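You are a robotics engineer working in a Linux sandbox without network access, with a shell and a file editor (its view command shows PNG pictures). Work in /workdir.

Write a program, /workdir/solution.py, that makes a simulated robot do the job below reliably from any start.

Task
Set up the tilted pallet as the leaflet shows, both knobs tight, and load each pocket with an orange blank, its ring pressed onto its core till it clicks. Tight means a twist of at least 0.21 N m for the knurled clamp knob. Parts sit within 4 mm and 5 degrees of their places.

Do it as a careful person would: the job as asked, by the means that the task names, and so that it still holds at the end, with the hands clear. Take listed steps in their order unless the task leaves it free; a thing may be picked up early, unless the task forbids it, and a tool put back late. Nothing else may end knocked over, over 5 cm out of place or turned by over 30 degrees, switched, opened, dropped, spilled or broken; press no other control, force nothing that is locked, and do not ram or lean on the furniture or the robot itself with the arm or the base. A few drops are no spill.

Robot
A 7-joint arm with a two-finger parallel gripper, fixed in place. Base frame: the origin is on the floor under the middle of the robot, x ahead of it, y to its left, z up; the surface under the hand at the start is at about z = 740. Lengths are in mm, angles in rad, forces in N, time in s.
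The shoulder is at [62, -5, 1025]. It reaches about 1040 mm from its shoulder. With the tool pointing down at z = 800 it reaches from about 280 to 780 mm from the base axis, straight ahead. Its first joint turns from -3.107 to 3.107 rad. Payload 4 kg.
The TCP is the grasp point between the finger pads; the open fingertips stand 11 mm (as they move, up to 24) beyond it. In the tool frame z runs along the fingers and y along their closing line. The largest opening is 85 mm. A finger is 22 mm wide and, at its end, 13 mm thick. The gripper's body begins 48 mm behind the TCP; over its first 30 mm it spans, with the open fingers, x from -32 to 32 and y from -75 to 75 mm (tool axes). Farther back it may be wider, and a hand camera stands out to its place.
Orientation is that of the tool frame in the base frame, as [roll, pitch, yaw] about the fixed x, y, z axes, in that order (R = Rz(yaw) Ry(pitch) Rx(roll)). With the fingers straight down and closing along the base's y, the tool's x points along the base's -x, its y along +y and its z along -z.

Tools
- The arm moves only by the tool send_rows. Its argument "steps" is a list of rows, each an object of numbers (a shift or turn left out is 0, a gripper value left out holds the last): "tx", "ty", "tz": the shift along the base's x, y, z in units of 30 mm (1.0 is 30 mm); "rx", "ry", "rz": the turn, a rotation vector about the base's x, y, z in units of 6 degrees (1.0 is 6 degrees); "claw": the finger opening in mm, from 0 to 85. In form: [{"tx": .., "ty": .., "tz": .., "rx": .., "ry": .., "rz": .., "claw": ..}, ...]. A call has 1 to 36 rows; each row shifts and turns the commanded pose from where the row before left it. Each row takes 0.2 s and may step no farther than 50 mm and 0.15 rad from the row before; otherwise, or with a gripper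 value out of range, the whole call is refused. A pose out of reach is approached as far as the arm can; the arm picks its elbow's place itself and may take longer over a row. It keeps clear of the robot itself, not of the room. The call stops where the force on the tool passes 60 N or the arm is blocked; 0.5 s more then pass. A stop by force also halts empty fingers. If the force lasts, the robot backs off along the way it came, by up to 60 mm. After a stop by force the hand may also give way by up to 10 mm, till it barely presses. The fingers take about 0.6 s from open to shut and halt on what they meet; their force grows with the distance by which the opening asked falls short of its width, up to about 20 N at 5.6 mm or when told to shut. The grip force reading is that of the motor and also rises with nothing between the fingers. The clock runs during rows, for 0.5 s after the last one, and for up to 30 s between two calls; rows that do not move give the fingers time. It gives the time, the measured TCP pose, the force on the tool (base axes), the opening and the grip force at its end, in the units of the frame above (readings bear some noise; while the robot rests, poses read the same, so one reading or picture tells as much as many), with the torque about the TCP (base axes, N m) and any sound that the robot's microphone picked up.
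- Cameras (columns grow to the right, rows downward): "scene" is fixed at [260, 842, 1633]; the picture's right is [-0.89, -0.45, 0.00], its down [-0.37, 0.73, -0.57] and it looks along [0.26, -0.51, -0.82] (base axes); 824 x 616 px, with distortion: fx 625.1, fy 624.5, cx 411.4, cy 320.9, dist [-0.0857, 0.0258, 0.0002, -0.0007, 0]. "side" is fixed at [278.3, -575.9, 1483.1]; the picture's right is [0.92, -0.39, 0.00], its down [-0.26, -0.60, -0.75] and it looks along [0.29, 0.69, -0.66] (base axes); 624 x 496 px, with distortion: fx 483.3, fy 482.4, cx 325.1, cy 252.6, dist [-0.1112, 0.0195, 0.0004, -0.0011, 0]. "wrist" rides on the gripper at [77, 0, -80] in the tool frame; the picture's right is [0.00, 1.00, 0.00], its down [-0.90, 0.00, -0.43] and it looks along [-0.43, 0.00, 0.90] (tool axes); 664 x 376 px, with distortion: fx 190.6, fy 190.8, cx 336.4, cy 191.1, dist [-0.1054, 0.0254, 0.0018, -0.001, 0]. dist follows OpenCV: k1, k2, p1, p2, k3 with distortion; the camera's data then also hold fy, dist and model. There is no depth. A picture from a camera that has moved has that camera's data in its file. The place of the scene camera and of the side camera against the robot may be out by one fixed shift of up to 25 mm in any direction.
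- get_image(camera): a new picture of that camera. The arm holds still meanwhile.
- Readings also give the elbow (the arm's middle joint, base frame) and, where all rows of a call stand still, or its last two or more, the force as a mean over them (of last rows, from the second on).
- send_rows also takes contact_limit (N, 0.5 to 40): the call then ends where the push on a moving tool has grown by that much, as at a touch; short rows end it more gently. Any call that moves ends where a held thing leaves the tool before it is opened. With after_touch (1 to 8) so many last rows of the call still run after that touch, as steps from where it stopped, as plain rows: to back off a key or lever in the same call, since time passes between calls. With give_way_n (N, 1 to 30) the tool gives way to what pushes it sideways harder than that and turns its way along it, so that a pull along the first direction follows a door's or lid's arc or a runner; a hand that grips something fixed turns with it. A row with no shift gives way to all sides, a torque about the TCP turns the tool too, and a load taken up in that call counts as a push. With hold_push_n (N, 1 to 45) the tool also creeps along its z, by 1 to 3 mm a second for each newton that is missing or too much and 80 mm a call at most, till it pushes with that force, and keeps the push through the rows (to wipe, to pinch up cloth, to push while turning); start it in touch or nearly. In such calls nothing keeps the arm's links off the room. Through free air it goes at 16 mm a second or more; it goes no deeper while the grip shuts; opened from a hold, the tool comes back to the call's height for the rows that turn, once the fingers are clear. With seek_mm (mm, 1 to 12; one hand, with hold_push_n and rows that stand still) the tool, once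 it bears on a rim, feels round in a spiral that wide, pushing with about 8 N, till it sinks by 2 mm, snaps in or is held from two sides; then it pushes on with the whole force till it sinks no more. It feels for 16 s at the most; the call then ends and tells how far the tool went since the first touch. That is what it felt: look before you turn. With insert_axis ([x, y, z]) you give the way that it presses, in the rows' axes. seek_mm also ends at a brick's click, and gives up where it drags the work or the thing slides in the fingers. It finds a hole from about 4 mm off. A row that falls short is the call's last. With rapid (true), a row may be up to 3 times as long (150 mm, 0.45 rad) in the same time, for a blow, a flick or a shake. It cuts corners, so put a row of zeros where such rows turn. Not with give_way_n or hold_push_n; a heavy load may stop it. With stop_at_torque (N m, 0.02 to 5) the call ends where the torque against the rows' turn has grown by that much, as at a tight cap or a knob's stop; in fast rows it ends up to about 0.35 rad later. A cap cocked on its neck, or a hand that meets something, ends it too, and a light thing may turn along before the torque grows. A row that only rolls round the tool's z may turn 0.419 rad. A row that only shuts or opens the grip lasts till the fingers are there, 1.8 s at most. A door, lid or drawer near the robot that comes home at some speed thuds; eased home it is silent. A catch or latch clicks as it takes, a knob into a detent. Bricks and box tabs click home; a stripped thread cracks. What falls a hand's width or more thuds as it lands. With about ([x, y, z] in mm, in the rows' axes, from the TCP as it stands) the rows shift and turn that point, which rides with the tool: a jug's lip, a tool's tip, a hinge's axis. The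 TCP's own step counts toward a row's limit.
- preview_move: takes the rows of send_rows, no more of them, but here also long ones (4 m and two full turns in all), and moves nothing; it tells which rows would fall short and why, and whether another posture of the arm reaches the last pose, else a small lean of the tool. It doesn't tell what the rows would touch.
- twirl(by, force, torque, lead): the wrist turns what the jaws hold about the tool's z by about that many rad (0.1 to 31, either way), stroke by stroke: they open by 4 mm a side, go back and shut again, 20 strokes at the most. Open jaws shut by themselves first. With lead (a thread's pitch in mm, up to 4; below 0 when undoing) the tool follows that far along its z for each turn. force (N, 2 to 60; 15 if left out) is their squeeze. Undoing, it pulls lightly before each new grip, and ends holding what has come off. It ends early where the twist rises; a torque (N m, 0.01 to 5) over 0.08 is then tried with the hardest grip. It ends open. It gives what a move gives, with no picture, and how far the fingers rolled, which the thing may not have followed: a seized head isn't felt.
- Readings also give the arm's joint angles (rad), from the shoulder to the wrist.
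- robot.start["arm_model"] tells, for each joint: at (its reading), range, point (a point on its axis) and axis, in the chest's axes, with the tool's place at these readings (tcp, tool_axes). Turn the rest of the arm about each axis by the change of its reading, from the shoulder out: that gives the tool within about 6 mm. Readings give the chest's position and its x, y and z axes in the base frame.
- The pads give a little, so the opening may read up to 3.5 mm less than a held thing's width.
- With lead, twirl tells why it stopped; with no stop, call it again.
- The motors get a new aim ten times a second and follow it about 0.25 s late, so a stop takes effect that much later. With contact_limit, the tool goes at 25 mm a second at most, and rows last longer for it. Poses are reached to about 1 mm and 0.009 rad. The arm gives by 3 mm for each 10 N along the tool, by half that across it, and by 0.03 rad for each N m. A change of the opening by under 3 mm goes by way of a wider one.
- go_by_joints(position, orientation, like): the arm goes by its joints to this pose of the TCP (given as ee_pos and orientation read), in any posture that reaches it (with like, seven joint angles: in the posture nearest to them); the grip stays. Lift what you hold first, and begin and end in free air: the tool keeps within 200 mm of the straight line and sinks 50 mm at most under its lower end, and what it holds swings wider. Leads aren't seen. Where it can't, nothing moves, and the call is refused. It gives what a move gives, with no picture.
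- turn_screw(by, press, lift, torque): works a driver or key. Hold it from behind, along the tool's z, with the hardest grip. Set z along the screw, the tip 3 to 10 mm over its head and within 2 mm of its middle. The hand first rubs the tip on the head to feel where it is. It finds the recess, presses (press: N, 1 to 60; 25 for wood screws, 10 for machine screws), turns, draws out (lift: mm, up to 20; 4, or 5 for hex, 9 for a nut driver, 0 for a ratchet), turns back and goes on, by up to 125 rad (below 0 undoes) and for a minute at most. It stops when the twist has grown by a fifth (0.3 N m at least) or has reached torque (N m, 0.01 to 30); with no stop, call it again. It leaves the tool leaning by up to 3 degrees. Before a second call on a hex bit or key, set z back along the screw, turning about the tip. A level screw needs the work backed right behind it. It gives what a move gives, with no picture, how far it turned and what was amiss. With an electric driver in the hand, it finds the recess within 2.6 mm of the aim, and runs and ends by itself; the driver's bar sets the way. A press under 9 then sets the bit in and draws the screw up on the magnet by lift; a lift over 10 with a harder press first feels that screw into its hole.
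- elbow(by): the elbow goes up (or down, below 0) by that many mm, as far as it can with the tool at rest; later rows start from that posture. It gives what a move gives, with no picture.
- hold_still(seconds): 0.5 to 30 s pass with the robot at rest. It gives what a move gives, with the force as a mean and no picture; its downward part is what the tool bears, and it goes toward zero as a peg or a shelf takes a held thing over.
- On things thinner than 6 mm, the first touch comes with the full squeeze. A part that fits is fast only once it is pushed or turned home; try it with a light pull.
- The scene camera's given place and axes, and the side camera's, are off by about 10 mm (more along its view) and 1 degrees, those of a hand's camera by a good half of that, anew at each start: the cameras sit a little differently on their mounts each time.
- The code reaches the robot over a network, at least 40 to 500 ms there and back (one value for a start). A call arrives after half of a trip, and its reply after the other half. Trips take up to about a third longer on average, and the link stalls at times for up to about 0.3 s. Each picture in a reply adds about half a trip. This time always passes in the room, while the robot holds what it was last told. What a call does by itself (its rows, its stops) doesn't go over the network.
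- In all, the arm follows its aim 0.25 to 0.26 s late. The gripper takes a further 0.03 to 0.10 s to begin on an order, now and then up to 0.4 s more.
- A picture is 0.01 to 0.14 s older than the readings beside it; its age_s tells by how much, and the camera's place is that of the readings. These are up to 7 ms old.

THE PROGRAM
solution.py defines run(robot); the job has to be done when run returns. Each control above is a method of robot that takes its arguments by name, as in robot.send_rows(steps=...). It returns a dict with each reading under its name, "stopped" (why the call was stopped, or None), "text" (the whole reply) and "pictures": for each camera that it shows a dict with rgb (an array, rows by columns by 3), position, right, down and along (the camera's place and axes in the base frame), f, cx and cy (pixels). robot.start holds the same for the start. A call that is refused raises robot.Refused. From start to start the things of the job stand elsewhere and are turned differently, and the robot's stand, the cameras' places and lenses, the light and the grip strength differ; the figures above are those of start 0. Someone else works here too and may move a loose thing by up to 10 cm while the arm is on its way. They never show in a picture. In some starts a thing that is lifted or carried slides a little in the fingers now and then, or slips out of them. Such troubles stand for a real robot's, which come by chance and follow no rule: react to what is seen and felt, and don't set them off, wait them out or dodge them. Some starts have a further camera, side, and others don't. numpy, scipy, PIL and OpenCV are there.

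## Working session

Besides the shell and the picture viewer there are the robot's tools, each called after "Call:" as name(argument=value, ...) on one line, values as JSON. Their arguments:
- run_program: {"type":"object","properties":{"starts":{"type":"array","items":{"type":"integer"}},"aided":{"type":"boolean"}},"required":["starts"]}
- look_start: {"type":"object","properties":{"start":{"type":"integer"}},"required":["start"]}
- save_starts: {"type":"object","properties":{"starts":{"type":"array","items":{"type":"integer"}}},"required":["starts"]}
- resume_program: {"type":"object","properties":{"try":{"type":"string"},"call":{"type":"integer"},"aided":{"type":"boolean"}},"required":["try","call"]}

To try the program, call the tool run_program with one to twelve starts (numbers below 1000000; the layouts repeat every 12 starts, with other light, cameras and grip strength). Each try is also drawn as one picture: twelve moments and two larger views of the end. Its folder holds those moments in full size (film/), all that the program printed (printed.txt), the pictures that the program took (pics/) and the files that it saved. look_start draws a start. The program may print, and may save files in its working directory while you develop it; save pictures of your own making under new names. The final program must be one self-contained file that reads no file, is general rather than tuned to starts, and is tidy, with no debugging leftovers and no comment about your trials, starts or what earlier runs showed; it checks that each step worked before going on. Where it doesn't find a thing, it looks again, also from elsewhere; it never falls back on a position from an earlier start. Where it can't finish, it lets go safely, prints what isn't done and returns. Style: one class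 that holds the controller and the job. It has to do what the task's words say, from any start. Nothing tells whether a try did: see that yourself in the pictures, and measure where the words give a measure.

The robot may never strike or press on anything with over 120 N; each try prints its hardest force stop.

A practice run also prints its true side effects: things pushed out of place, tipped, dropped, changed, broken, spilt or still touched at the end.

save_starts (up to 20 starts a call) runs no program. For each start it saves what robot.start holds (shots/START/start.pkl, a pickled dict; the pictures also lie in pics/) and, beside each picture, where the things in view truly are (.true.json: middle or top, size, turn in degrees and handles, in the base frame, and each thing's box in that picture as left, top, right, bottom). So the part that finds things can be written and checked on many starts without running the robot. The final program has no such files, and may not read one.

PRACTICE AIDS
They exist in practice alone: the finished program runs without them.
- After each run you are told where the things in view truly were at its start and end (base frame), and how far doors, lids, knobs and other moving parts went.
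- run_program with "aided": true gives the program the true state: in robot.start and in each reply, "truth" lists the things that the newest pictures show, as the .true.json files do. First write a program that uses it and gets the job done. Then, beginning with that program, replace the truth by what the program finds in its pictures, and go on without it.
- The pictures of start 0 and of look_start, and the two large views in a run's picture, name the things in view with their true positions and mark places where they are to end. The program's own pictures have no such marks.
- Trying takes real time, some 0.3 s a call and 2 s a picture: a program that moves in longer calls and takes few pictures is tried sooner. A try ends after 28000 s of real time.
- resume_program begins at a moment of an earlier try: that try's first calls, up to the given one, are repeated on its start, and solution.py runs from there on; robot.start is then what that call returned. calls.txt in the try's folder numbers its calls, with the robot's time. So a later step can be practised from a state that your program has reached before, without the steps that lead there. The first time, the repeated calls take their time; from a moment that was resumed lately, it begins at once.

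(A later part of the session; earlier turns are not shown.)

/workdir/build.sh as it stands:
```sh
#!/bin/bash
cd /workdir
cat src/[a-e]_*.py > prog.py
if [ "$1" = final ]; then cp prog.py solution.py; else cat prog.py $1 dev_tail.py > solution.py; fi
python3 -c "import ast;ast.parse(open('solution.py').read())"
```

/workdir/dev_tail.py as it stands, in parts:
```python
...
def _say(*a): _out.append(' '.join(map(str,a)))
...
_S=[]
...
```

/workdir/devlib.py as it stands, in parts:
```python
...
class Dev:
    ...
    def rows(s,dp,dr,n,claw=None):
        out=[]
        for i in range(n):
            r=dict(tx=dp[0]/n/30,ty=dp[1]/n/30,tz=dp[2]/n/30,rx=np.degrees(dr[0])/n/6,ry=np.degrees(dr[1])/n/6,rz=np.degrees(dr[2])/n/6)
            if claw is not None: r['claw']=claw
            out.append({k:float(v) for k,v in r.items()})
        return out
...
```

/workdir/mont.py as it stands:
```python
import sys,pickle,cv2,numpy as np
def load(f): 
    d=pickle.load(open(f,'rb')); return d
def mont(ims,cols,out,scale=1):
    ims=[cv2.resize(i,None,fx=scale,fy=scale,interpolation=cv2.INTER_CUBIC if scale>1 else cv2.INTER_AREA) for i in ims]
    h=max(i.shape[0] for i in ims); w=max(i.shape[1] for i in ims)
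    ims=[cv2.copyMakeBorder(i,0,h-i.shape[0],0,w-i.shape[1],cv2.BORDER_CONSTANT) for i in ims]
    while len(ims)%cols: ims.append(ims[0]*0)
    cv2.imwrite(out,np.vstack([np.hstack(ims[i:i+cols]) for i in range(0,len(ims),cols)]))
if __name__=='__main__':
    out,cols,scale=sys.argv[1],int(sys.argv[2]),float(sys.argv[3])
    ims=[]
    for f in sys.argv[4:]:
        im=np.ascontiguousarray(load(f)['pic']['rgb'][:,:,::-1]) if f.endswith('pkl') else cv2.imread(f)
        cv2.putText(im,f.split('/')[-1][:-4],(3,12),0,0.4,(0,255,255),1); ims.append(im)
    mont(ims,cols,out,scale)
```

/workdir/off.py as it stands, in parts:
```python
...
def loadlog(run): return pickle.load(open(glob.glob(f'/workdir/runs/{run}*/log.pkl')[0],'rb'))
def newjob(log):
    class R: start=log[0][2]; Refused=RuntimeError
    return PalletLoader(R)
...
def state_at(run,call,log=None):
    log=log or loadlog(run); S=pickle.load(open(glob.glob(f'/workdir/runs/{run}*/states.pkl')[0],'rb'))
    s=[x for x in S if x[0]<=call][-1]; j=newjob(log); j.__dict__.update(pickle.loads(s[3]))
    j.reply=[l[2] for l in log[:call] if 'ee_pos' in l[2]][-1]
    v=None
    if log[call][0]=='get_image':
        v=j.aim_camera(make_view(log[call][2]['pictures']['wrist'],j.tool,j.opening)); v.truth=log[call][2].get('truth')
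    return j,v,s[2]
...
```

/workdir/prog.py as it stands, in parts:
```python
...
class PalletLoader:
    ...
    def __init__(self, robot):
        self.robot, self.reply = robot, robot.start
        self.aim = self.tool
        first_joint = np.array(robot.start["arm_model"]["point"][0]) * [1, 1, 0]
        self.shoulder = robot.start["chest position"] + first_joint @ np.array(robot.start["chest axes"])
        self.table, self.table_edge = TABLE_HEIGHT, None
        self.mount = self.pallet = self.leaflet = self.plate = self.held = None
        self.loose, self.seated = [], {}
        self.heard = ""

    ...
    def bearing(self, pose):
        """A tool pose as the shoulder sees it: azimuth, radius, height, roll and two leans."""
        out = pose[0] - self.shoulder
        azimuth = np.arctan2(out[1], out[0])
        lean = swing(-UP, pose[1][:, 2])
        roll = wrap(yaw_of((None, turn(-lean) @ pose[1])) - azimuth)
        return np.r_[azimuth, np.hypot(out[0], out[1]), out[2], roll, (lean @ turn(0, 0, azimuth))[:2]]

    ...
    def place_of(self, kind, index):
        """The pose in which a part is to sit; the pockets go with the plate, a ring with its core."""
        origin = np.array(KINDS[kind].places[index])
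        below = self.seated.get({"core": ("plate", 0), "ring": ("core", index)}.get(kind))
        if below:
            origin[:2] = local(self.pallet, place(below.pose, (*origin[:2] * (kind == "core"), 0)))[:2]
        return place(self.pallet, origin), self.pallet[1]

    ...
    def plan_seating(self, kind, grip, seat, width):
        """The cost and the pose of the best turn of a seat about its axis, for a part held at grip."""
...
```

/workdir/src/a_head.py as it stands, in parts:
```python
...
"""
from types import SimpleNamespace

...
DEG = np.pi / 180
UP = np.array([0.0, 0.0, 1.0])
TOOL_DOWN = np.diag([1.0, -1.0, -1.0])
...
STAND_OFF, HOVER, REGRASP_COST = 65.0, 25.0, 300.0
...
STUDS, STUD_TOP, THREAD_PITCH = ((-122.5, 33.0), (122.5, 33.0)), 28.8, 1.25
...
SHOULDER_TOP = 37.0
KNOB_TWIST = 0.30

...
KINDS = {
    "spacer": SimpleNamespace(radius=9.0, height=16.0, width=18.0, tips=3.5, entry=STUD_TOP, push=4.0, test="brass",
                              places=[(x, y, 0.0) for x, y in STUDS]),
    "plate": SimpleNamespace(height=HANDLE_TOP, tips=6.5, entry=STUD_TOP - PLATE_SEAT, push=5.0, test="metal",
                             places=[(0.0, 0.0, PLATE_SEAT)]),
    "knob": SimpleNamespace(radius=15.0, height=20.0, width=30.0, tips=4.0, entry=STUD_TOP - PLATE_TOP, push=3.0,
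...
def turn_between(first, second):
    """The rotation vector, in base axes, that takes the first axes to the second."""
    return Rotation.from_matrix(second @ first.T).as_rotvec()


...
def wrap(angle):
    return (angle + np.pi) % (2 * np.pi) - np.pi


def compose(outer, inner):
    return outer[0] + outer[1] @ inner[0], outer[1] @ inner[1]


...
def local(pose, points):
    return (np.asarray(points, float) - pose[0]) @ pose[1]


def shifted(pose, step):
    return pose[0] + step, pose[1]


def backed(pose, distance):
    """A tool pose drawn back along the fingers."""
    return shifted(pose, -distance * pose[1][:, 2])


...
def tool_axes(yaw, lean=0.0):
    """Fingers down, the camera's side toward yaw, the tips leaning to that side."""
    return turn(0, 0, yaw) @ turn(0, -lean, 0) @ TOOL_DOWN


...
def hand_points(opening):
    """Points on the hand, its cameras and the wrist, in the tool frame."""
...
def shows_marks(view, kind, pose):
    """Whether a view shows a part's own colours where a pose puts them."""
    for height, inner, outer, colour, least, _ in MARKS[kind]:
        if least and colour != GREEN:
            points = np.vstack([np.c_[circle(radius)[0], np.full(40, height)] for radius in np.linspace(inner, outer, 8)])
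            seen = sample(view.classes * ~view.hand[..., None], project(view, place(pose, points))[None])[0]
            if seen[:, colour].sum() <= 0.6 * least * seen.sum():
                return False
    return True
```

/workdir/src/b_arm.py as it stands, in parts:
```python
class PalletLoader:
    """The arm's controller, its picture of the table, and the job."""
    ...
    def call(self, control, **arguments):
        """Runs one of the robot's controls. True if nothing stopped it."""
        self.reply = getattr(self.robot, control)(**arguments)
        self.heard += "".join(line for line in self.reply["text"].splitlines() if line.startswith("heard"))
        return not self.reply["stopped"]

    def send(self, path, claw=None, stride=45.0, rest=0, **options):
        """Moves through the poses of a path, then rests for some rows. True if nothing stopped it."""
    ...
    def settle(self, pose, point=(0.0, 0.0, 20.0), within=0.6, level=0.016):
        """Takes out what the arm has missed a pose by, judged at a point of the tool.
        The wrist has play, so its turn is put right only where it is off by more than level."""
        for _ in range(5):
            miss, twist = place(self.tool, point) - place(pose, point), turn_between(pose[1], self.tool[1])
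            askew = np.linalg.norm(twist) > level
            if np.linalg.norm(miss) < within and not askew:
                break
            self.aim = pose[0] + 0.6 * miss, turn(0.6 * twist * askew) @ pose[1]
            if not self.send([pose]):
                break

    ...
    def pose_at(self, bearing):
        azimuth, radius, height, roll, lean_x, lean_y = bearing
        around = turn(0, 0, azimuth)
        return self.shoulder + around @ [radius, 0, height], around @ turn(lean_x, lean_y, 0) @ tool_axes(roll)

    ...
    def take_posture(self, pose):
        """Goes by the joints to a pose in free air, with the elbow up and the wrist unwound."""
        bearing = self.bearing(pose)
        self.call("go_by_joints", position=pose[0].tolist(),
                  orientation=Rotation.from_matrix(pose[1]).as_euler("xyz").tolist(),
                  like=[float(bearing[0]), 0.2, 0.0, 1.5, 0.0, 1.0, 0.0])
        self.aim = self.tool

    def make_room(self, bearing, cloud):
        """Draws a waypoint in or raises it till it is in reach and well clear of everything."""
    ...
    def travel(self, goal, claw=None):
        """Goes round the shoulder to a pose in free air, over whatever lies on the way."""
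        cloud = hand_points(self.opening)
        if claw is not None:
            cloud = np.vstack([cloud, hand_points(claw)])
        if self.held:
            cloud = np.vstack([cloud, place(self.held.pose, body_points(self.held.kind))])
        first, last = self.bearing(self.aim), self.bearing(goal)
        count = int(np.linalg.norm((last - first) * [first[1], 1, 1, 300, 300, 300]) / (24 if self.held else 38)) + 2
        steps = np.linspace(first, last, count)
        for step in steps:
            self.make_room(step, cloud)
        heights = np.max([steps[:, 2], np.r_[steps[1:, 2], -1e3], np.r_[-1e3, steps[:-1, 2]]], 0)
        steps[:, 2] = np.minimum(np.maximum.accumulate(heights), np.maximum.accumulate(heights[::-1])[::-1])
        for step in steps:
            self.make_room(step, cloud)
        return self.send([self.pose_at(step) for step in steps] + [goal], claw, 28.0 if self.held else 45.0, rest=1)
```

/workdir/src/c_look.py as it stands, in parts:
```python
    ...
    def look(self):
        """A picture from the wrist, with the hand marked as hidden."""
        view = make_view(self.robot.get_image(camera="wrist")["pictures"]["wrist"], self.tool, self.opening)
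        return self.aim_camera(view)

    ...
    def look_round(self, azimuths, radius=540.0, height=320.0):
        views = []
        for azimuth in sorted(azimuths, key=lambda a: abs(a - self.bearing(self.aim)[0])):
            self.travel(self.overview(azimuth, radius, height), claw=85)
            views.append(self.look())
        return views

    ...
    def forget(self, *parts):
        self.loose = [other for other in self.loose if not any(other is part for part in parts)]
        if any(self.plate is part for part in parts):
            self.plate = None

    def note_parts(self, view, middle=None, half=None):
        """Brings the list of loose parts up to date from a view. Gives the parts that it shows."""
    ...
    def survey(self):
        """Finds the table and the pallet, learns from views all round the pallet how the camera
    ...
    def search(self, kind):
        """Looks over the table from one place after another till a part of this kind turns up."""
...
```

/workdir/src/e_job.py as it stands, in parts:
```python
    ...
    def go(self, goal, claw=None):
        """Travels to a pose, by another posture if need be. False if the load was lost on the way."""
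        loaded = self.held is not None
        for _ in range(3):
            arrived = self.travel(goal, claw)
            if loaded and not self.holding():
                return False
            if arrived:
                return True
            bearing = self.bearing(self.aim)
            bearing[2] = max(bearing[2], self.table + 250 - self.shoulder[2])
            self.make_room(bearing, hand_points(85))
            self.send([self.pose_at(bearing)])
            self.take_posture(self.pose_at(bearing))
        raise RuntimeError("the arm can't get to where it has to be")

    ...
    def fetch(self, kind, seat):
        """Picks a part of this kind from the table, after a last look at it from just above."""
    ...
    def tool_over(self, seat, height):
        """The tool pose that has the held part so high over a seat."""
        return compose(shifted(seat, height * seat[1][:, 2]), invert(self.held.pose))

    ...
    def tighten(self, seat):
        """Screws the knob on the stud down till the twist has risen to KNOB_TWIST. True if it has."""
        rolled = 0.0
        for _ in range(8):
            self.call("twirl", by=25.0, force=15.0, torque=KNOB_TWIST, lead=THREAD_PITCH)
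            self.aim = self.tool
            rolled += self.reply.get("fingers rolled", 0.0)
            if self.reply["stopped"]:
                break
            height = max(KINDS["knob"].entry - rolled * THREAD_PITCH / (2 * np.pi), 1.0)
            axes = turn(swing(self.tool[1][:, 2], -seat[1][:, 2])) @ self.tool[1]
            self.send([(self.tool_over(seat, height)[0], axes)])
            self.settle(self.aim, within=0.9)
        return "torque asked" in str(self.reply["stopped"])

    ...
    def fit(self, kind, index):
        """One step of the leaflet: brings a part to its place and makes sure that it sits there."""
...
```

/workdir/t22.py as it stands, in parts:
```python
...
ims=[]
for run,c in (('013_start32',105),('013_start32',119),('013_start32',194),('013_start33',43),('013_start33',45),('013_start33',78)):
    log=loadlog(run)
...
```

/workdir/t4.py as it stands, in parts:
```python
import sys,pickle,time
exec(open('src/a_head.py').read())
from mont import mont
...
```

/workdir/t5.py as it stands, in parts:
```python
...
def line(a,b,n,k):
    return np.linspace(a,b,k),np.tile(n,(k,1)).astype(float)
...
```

View /workdir/v/m.png

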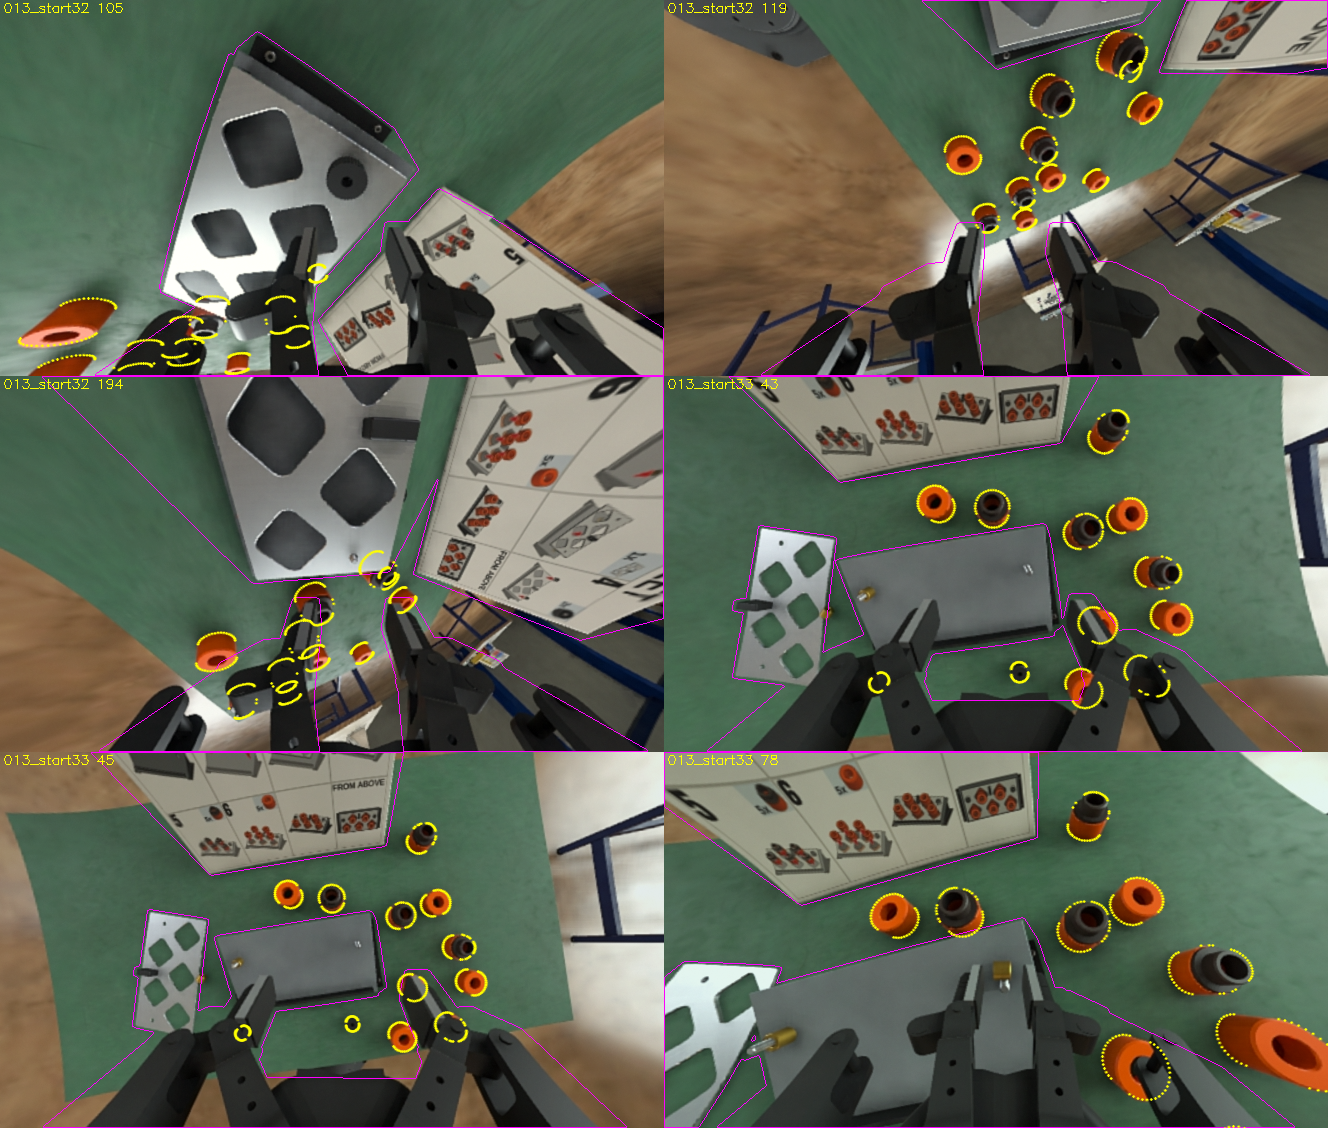

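```bash
cd /workdir && python3 - <<'E'
from off import *
log=loadlog('013_start32')
for i in (100,102,104,107,195):
    n,kw,r,_=log[i]; print(i,n,r['text'][:700].replace('\n',' | '))
    if 'steps' in kw: print('  sum',[round(sum(s.get(k,0) for s in kw['steps'])*f,1) for k,f in (('tx',30),('ty',30),('tz',30),('rx',6),('ry',6),('rz',6))])
j,v,a=state_at('013_start32',104,log); print(j.aim,j.tool,a)
print(log[0][2]['arm_model']['range'])
E
```

```text
100 twirl time: 427.4 | ee_pos: [566.2, 22.4, 840.1] | orientation: [2.941, 0.232, 2.414] | wrist_force: [-0.1, 0.7, 0.7] | mean force: [0.05, -0.26, -0.37] | torque: [0.02, -0.02, 0.0] | grip_width: 44.6 | gripper_force: 0.1 | joint angles: [0.728, 0.763, 1.047, 1.955, -1.147, 0.733, -2.887] | elbow: [288.8, 193.4, 1325.7] | chest position: [-0.1, 0.2, 1024.8] | chest axes: [[1.0, 0.0, 0.0], [0.0, 1.0, 0.0], [0.0, 0.0, 1.0]] | fingers rolled: 2.112 | strokes: 4 | stopped: it turns too hard, or the strokes slip, at about 0.28 N m
102 send_rows time: 430.0 | ee_pos: [552.9, 21.4, 883.4] | orientation: [2.941, 0.234, 2.414] | wrist_force: [-0.9, -0.3, -0.2] | torque: [0.01, 0.02, 0.0] | grip_width: 40.0 | gripper_force: 0.2 | joint angles: [0.805, 0.679, 1.15, 1.953, -1.014, 0.792, -2.979] | elbow: [252.6, 188.2, 1350.5] | joints allow a turn about the tool's z of: [0.175, -6.283] | chest position: [-0.1, 0.2, 1024.8] | chest axes: [[1.0, 0.0, 0.0], [0.0, 1.0, 0.0], [0.0, 0.0, 1.0]]
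  sum [-13.4, 0.0, 43.0, 0.0, 0.0, 0.0]
104 send_rows time: 432.7 | ee_pos: [571.8, 1.4, 883.3] | orientation: [2.918, 0.155, 2.119] | wrist_force: [-0.5, -0.1, -0.8] | torque: [0.01, 0.05, -0.03] | grip_width: 43.9 | gripper_force: 0.1 | joint angles: [0.817, 1.243, 1.787, 1.857, -1.428, 1.539, -3.058] | elbow: [345.2, 282.1, 1154.8] | out of reach, approached as far as the arm can: row 4 (row 4: joint 7 at its end (1 is at the shoulder); short by 9.0 mm and 0.105 rad) | joints allow a turn about the tool's z of: [0.0, -6.283] | chest position: [-0.1, 0.2, 1024.8] | chest axes: [[1.0, 0.0, 0.0], [0.0, 1.0, 0.0], [0.0, 0.0, 1.0]]
  sum [123.7, -202.2, -50.4, 21.1, 15.1, -137.8]
107 get_image taken
195 send_rows time: 624.5 | ee_pos: [514.4, -191.3, 920.6] | orientation: [2.679, 0.211, 1.499] | wrist_force: [0.4, -0.2, -0.4] | torque: [0.02, 0.03, -0.01] | grip_width: 43.8 | gripper_force: 0.1 | joint angles: [-2.653, -1.155, -1.302, 2.058, -1.548, 1.4, -3.067] | elbow: [397.2, 190.1, 1186.1] | out of reach, approached as far as the arm can: row 1 (row 1: joint 7 at its end (1 is at the shoulder); short by 3.0 mm and 0.0 rad) | joints allow a turn about the tool's z of: [0.0, -6.109] | chest position: [-0.1, 0.2, 1024.8] | chest axes: [[1.0, 0.0, 0.0], [0.0, 1.0, 0.0], [0.0, 0.0, 1.0]]
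  sum [4.7, -8.1, 0.0, -13.2, 17.3, 163.7]
(array([552.8 ,  22.41, 883.06]), array([[-0.73,  0.62,  0.3 ],
       [ 0.65,  0.76, -0.  ],
       [-0.23,  0.19, -0.95]])) (array([552.9,  21.4, 883.4]), array([[-0.73,  0.62,  0.3 ],
       [ 0.65,  0.76, -0.  ],
       [-0.23,  0.19, -0.95]])) ((array([ 676.53, -179.8 ,  832.62]), array([[ 1.,  0.,  0.],
       [ 0., -1.,  0.],
       [ 0.,  0., -1.]])),)
[[-3.05433, 3.05433], [-2.19911, 2.19911], [-3.05433, 3.05433], [0.03491, 2.53073], [-3.05433, 3.05433], [-2.04204, 2.04204], [-3.05433, 3.05433]]
```

```bash
cd /workdir && cat > t23.py <<'E'
from off import *
import os,collections
keys=collections.Counter()
for run in [os.path.basename(d) for d in sorted(glob.glob('/workdir/runs/'+sys.argv[1]+'*'))]:
    log=loadlog(run); j=newjob(log); Q=[];D=[];oo=[]
    for i,(n,kw,r,_) in enumerate(log[3:],3):
        keys.update(r.keys())
        if 'ee_pos' not in r: continue
        j.reply=r; q=np.array(r['joint angles']); Q.append(q); D.append(wrap(q[6]-j.bearing(j.tool)[3]))
        if 'out of reach' in r['text']: oo.append((i,[l for l in r['text'].split('\n') if 'out of reach' in l][0][46:110]))
    Q=np.array(Q); D=np.array(D)
    print(run,'j3',Q[:,2].min(),Q[:,2].max(),'j5',Q[:,4].min(),Q[:,4].max(),'j7',Q[:,6].min(),Q[:,6].max(),'d %.2f %.2f'%(D.min(),D.max()),'elb %.0f'%min(l[2]['elbow'][2] for l in log if 'elbow' in l[2]),oo[:2])
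print(keys)
E
python3 t23.py 013
```

```text
013_start29 j3 -0.773 0.881 j5 -0.962 0.564 j7 -3.06 1.127 d -0.52 0.84 elb 1163 []
013_start32 j3 -1.52 3.06 j5 -1.73 0.302 j7 -3.072 1.841 d -0.30 1.57 elb 1028 [(104, ': row 4 (row 4: joint 7 at its end (1 is at the shoulder); short'), (106, ': row 10 (row 10: joint 6, 7 at its end (1 is at the shoulder); ')]
013_start33 j3 -0.651 1.019 j5 -0.99 0.445 j7 -1.262 1.485 d -0.36 1.11 elb 1284 []
013_start34 j3 -0.658 0.88 j5 -0.916 0.443 j7 -2.976 1.477 d -0.40 0.76 elb 1142 []
013_start35 j3 -0.682 0.827 j5 -0.873 0.452 j7 -2.985 1.182 d -0.49 0.71 elb 1159 []
013_start36 j3 -0.524 0.885 j5 -0.911 0.405 j7 -2.81 1.185 d -0.33 0.67 elb 1141 []
013_start37 j3 -0.763 0.937 j5 -1.014 0.496 j7 -2.972 1.363 d -0.56 0.91 elb 1169 []
013_start38 j3 -0.56 0.995 j5 -1.035 0.518 j7 -2.89 1.189 d -0.49 0.89 elb 1194 []
013_start39 j3 -0.712 0.848 j5 -0.904 0.48 j7 -2.962 1.435 d -0.38 0.74 elb 1168 []
013_start40 j3 -0.674 0.866 j5 -0.923 0.429 j7 -2.95 1.295 d -0.36 0.76 elb 1162 []
013_start42 j3 -0.717 1.038 j5 -1.052 0.707 j7 -2.978 1.972 d -0.58 0.91 elb 1166 []
013_start43 j3 -0.716 0.777 j5 -0.862 0.504 j7 -2.943 1.656 d -0.42 0.65 elb 1162 []
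Counter({'stopped': 3175, 'text': 3175, 'truth': 3175, 'pictures': 3175, 'time': 2545, 'ee_pos': 2545, 'orientation': 2545, 'wrist_force': 2545, 'torque': 2545, 'grip_width': 2545, 'gripper_force': 2545, 'joint angles': 2545, 'elbow': 2545, 'chest position': 2545, 'chest axes': 2545, "joints allow a turn about the tool's z of": 2479, 'taken': 630, 'mean force': 601, 'fingers rolled': 66, 'strokes': 66, 'heard': 50, 'stopped in row 15': 48, 'out of reach, approached as far as the arm can': 44, 'the tool went since the first touch': 25, 'stopped in row 13': 25, 'stopped in row 19': 21, 'stopped in row 5': 16, 'stopped in row 4': 12, 'stopped in row 12': 12, 'stopped in row 11': 11, 'stopped in row 6': 7, 'stops so far': 5, 'stopped in row 8': 3, 'stopped in row 3': 2, 'stopped in row 18': 1, 'stopped in row 9': 1})
```

```bash
cd /workdir && python3 - <<'E'
from off import *
log=loadlog('013_start32')
print([ (i,l[2]['stops so far']) for i,l in enumerate(log) if 'stops so far' in l[2]][:2], [l[2]['heard'] for l in loadlog('013_start35') if 'heard' in l[2]])
p='src/b_arm.py'; s=open(p).read()
s=s.replace('''        self.heard += "".join(line for line in self.reply["text"].splitlines() if line.startswith("heard"))
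        return not self.reply["stopped"]''','''        self.heard += str(self.reply.get("heard", ""))
        return not self.reply["stopped"] and "out of reach" not in self.reply["text"]''')
s=s.replace('''            if np.linalg.norm(miss) < within and not askew:
                break''','''            if np.linalg.norm(miss) < within and not askew or np.linalg.norm(miss) > 12:
                break''')
s=s.replace('''        first, last = self.bearing(self.aim), self.bearing(goal)
''','''        first, last = self.bearing(self.aim), self.bearing(goal)
        wound = self.reply["joint angles"][6]
        first[3] = wound + wrap(first[3] - wound)
''')
open(p,'w').write(s)
p='src/e_job.py'; s=open(p).read()
s=s.replace('''            bearing = self.bearing(self.aim)
            bearing[2] = max(bearing[2], self.table + 250 - self.shoulder[2])
            self.make_room(bearing, hand_points(85))
            self.send([self.pose_at(bearing)])
            self.take_posture(self.pose_at(bearing))
''','''            here, there = (self.bearing(pose) for pose in (self.aim, goal))
            self.send([shifted(self.aim, 40 * UP)])
            for bearing in here, there:
                bearing[1:3], bearing[4:] = (480, self.table + 380 - self.shoulder[2]), 0
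            self.send([self.pose_at(here)])
            self.take_posture(self.pose_at(there))
''')
s=s.replace('''            if self.reply["stopped"]:
                break
            height = max(''','''            stop = str(self.reply["stopped"])
            slipped_at = re.search(r"about (\\d*\\.\\d+) N m", stop)
            if "torque asked" in stop or slipped_at and float(slipped_at[1]) >= KNOB_TIGHT:
                return True
            height = max(''')
s=s.replace('''        return "torque asked" in str(self.reply["stopped"])''','''        return False''')
open(p,'w').write(s)
p='src/a_head.py'; s=open(p).read()
s=s.replace("KNOB_TWIST = 0.30","KNOB_TWIST, KNOB_TIGHT = 0.30, 0.23").replace("from types import","import re\nfrom types import")
open(p,'w').write(s)
E
cat > drop1.py <<'E'

def _tight(self, seat):
    self.call("twirl", by=6.0, force=15.0, torque=KNOB_TWIST, lead=THREAD_PITCH); self.aim=self.tool
    return True
PalletLoader.tighten=_tight
_NM={'spacer':'brass spacer','core':'orange cored blank','knob':'knurled clamp knob','ring':'orange blank ring','plate':'pocket plate'}
def _drop_travel(self,goal,frac):
    got=[]; send=self.send
    self.send=lambda path,*a,**k: got.append(path) or True
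    self.travel(goal); del self.send
    path=got[0]; k=max(1,min(len(path),int(frac*len(path))+1)); rows=[]; last=self.aim
    for n,pose in enumerate(path[:k+2]):
        shift,spin=pose[0]-last[0],turn_between(last[1],pose[1]); c=int(max(np.linalg.norm(shift)/28,np.linalg.norm(spin)/.14))+1
        for _ in range(c): rows.append(dict(zip(("tx","ty","tz","rx","ry","rz"),(np.r_[shift/30,spin/(6*DEG)]/c).tolist())))
        if n==k-1: rows[-1]['claw']=self.held.width+14
        if n==k-1: at=compose(pose,self.held.pose)
        last=pose
    for f in range(0,len(rows),36): self.call('send_rows',steps=rows[f:f+36])
    self.aim=self.tool; self.held=None; return at
def _truths(self,kind):
    return [t for t in self.robot.log[-1][2]['truth'] if t['name']==_NM[kind]]
def _drop_run(self):
    self.survey(); rng=np.random.default_rng(int(abs(self.mount[0][0])*1e4)); spacers=rng.random()<0.4
    for kind,size in KINDS.items():
        for index in range(len(size.places)):
            if kind=='ring' and ('core',index) not in self.seated or kind=='core' and index in(1,3) and 0: continue
            ok=True
            for rep in range({'spacer':5*spacers,'plate':0,'knob':3,'core':1,'ring':1}[kind]):
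                seat=self.place_of(kind,index)
                try: self.fetch(kind,seat)
                except RuntimeError as e: _say('nofetch',e); ok=False; break
                cost,seat=self.plan_seating(kind,self.held.pose,seat,self.held.width)
                if seat is None: break
                frac=rng.random()**0.7; at=_drop_travel(self,self.tool_over(seat,size.entry+HOVER),frac)
                self.send([shifted(self.aim,60*UP)],claw=85); self.call('hold_still',seconds=2.0)
                az,rad=self.bearing(self.tool)[:2]; view,=self.look_round([az],min(max(rad,420),620),320)
                known=[p.pose[0] for p in self.loose+list(self.seated.values()) if p.kind==kind]+[np.array(x) for x in _LOST]
                T=[t for t in _truths(self,kind) if all(np.linalg.norm(np.array(t['centre'])-k-[0,0,size.height/2])>14 for k in known)]
                t=min(T,key=lambda t:np.linalg.norm(t['centre']-at[0]),default=None)
                n=len(self.robot.log)
                if t is None: _say('DROP',n,kind,'%.2f'%frac,local(self.pallet,at[0]),'not seen'); ok=False; break
                c=np.array(t['centre']); good=t['tilt']<3 and abs(c[2]-740-size.height/2)<2
                _say('DROP',n,kind,'%.2f'%frac,'from',local(self.pallet,at[0]).round(),'h %.0f'%(at[0][2]-740),'to',local(self.pallet,c).round(),'z',c[2],'tilt',t['tilt'],'moved %.0f'%np.linalg.norm((c-at[0])[:2]),'OK' if good else 'BAD')
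                self.note_parts(view)
                if not good:
                    ok=False; _LOST.append(c-[0,0,size.height/2])
                    self.forget(*[p for p in self.loose if np.linalg.norm(p.pose[0][:2]-c[:2])<20])
                    _S.append((n,'stray',(kind,t),_pk.dumps({k:v for k,v in self.__dict__.items() if k not in('robot','reply','dbg')})))
                    az=self.bearing((c,TOOL_DOWN))[0]
                    for yaw,lean in((0,-25),(0,25),(80,10),(-80,10)):
                        ax=tool_axes(az+yaw*DEG,-lean*DEG+0) if 0 else tool_axes(az+yaw*DEG,lean*DEG)
                        b=self.bearing(backed((c,ax),95)); self.make_room(b,hand_points(85)); self.travel(self.pose_at(b),claw=85); self.look()
                    break
            if ok:
                try: self.fit(kind,index)
                except RuntimeError as e: _say('nofit',e)
        if kind=='spacer' and len(self.seated)<2: return
_LOST=[]
PalletLoader.run=_drop_run
E
./build.sh drop1.py
```

```text
[(198, '1, the hardest at 60 N'), (199, '1, the hardest at 60 N')] ['snap', 'snap', 'snap', 'snap', 'snap']
```

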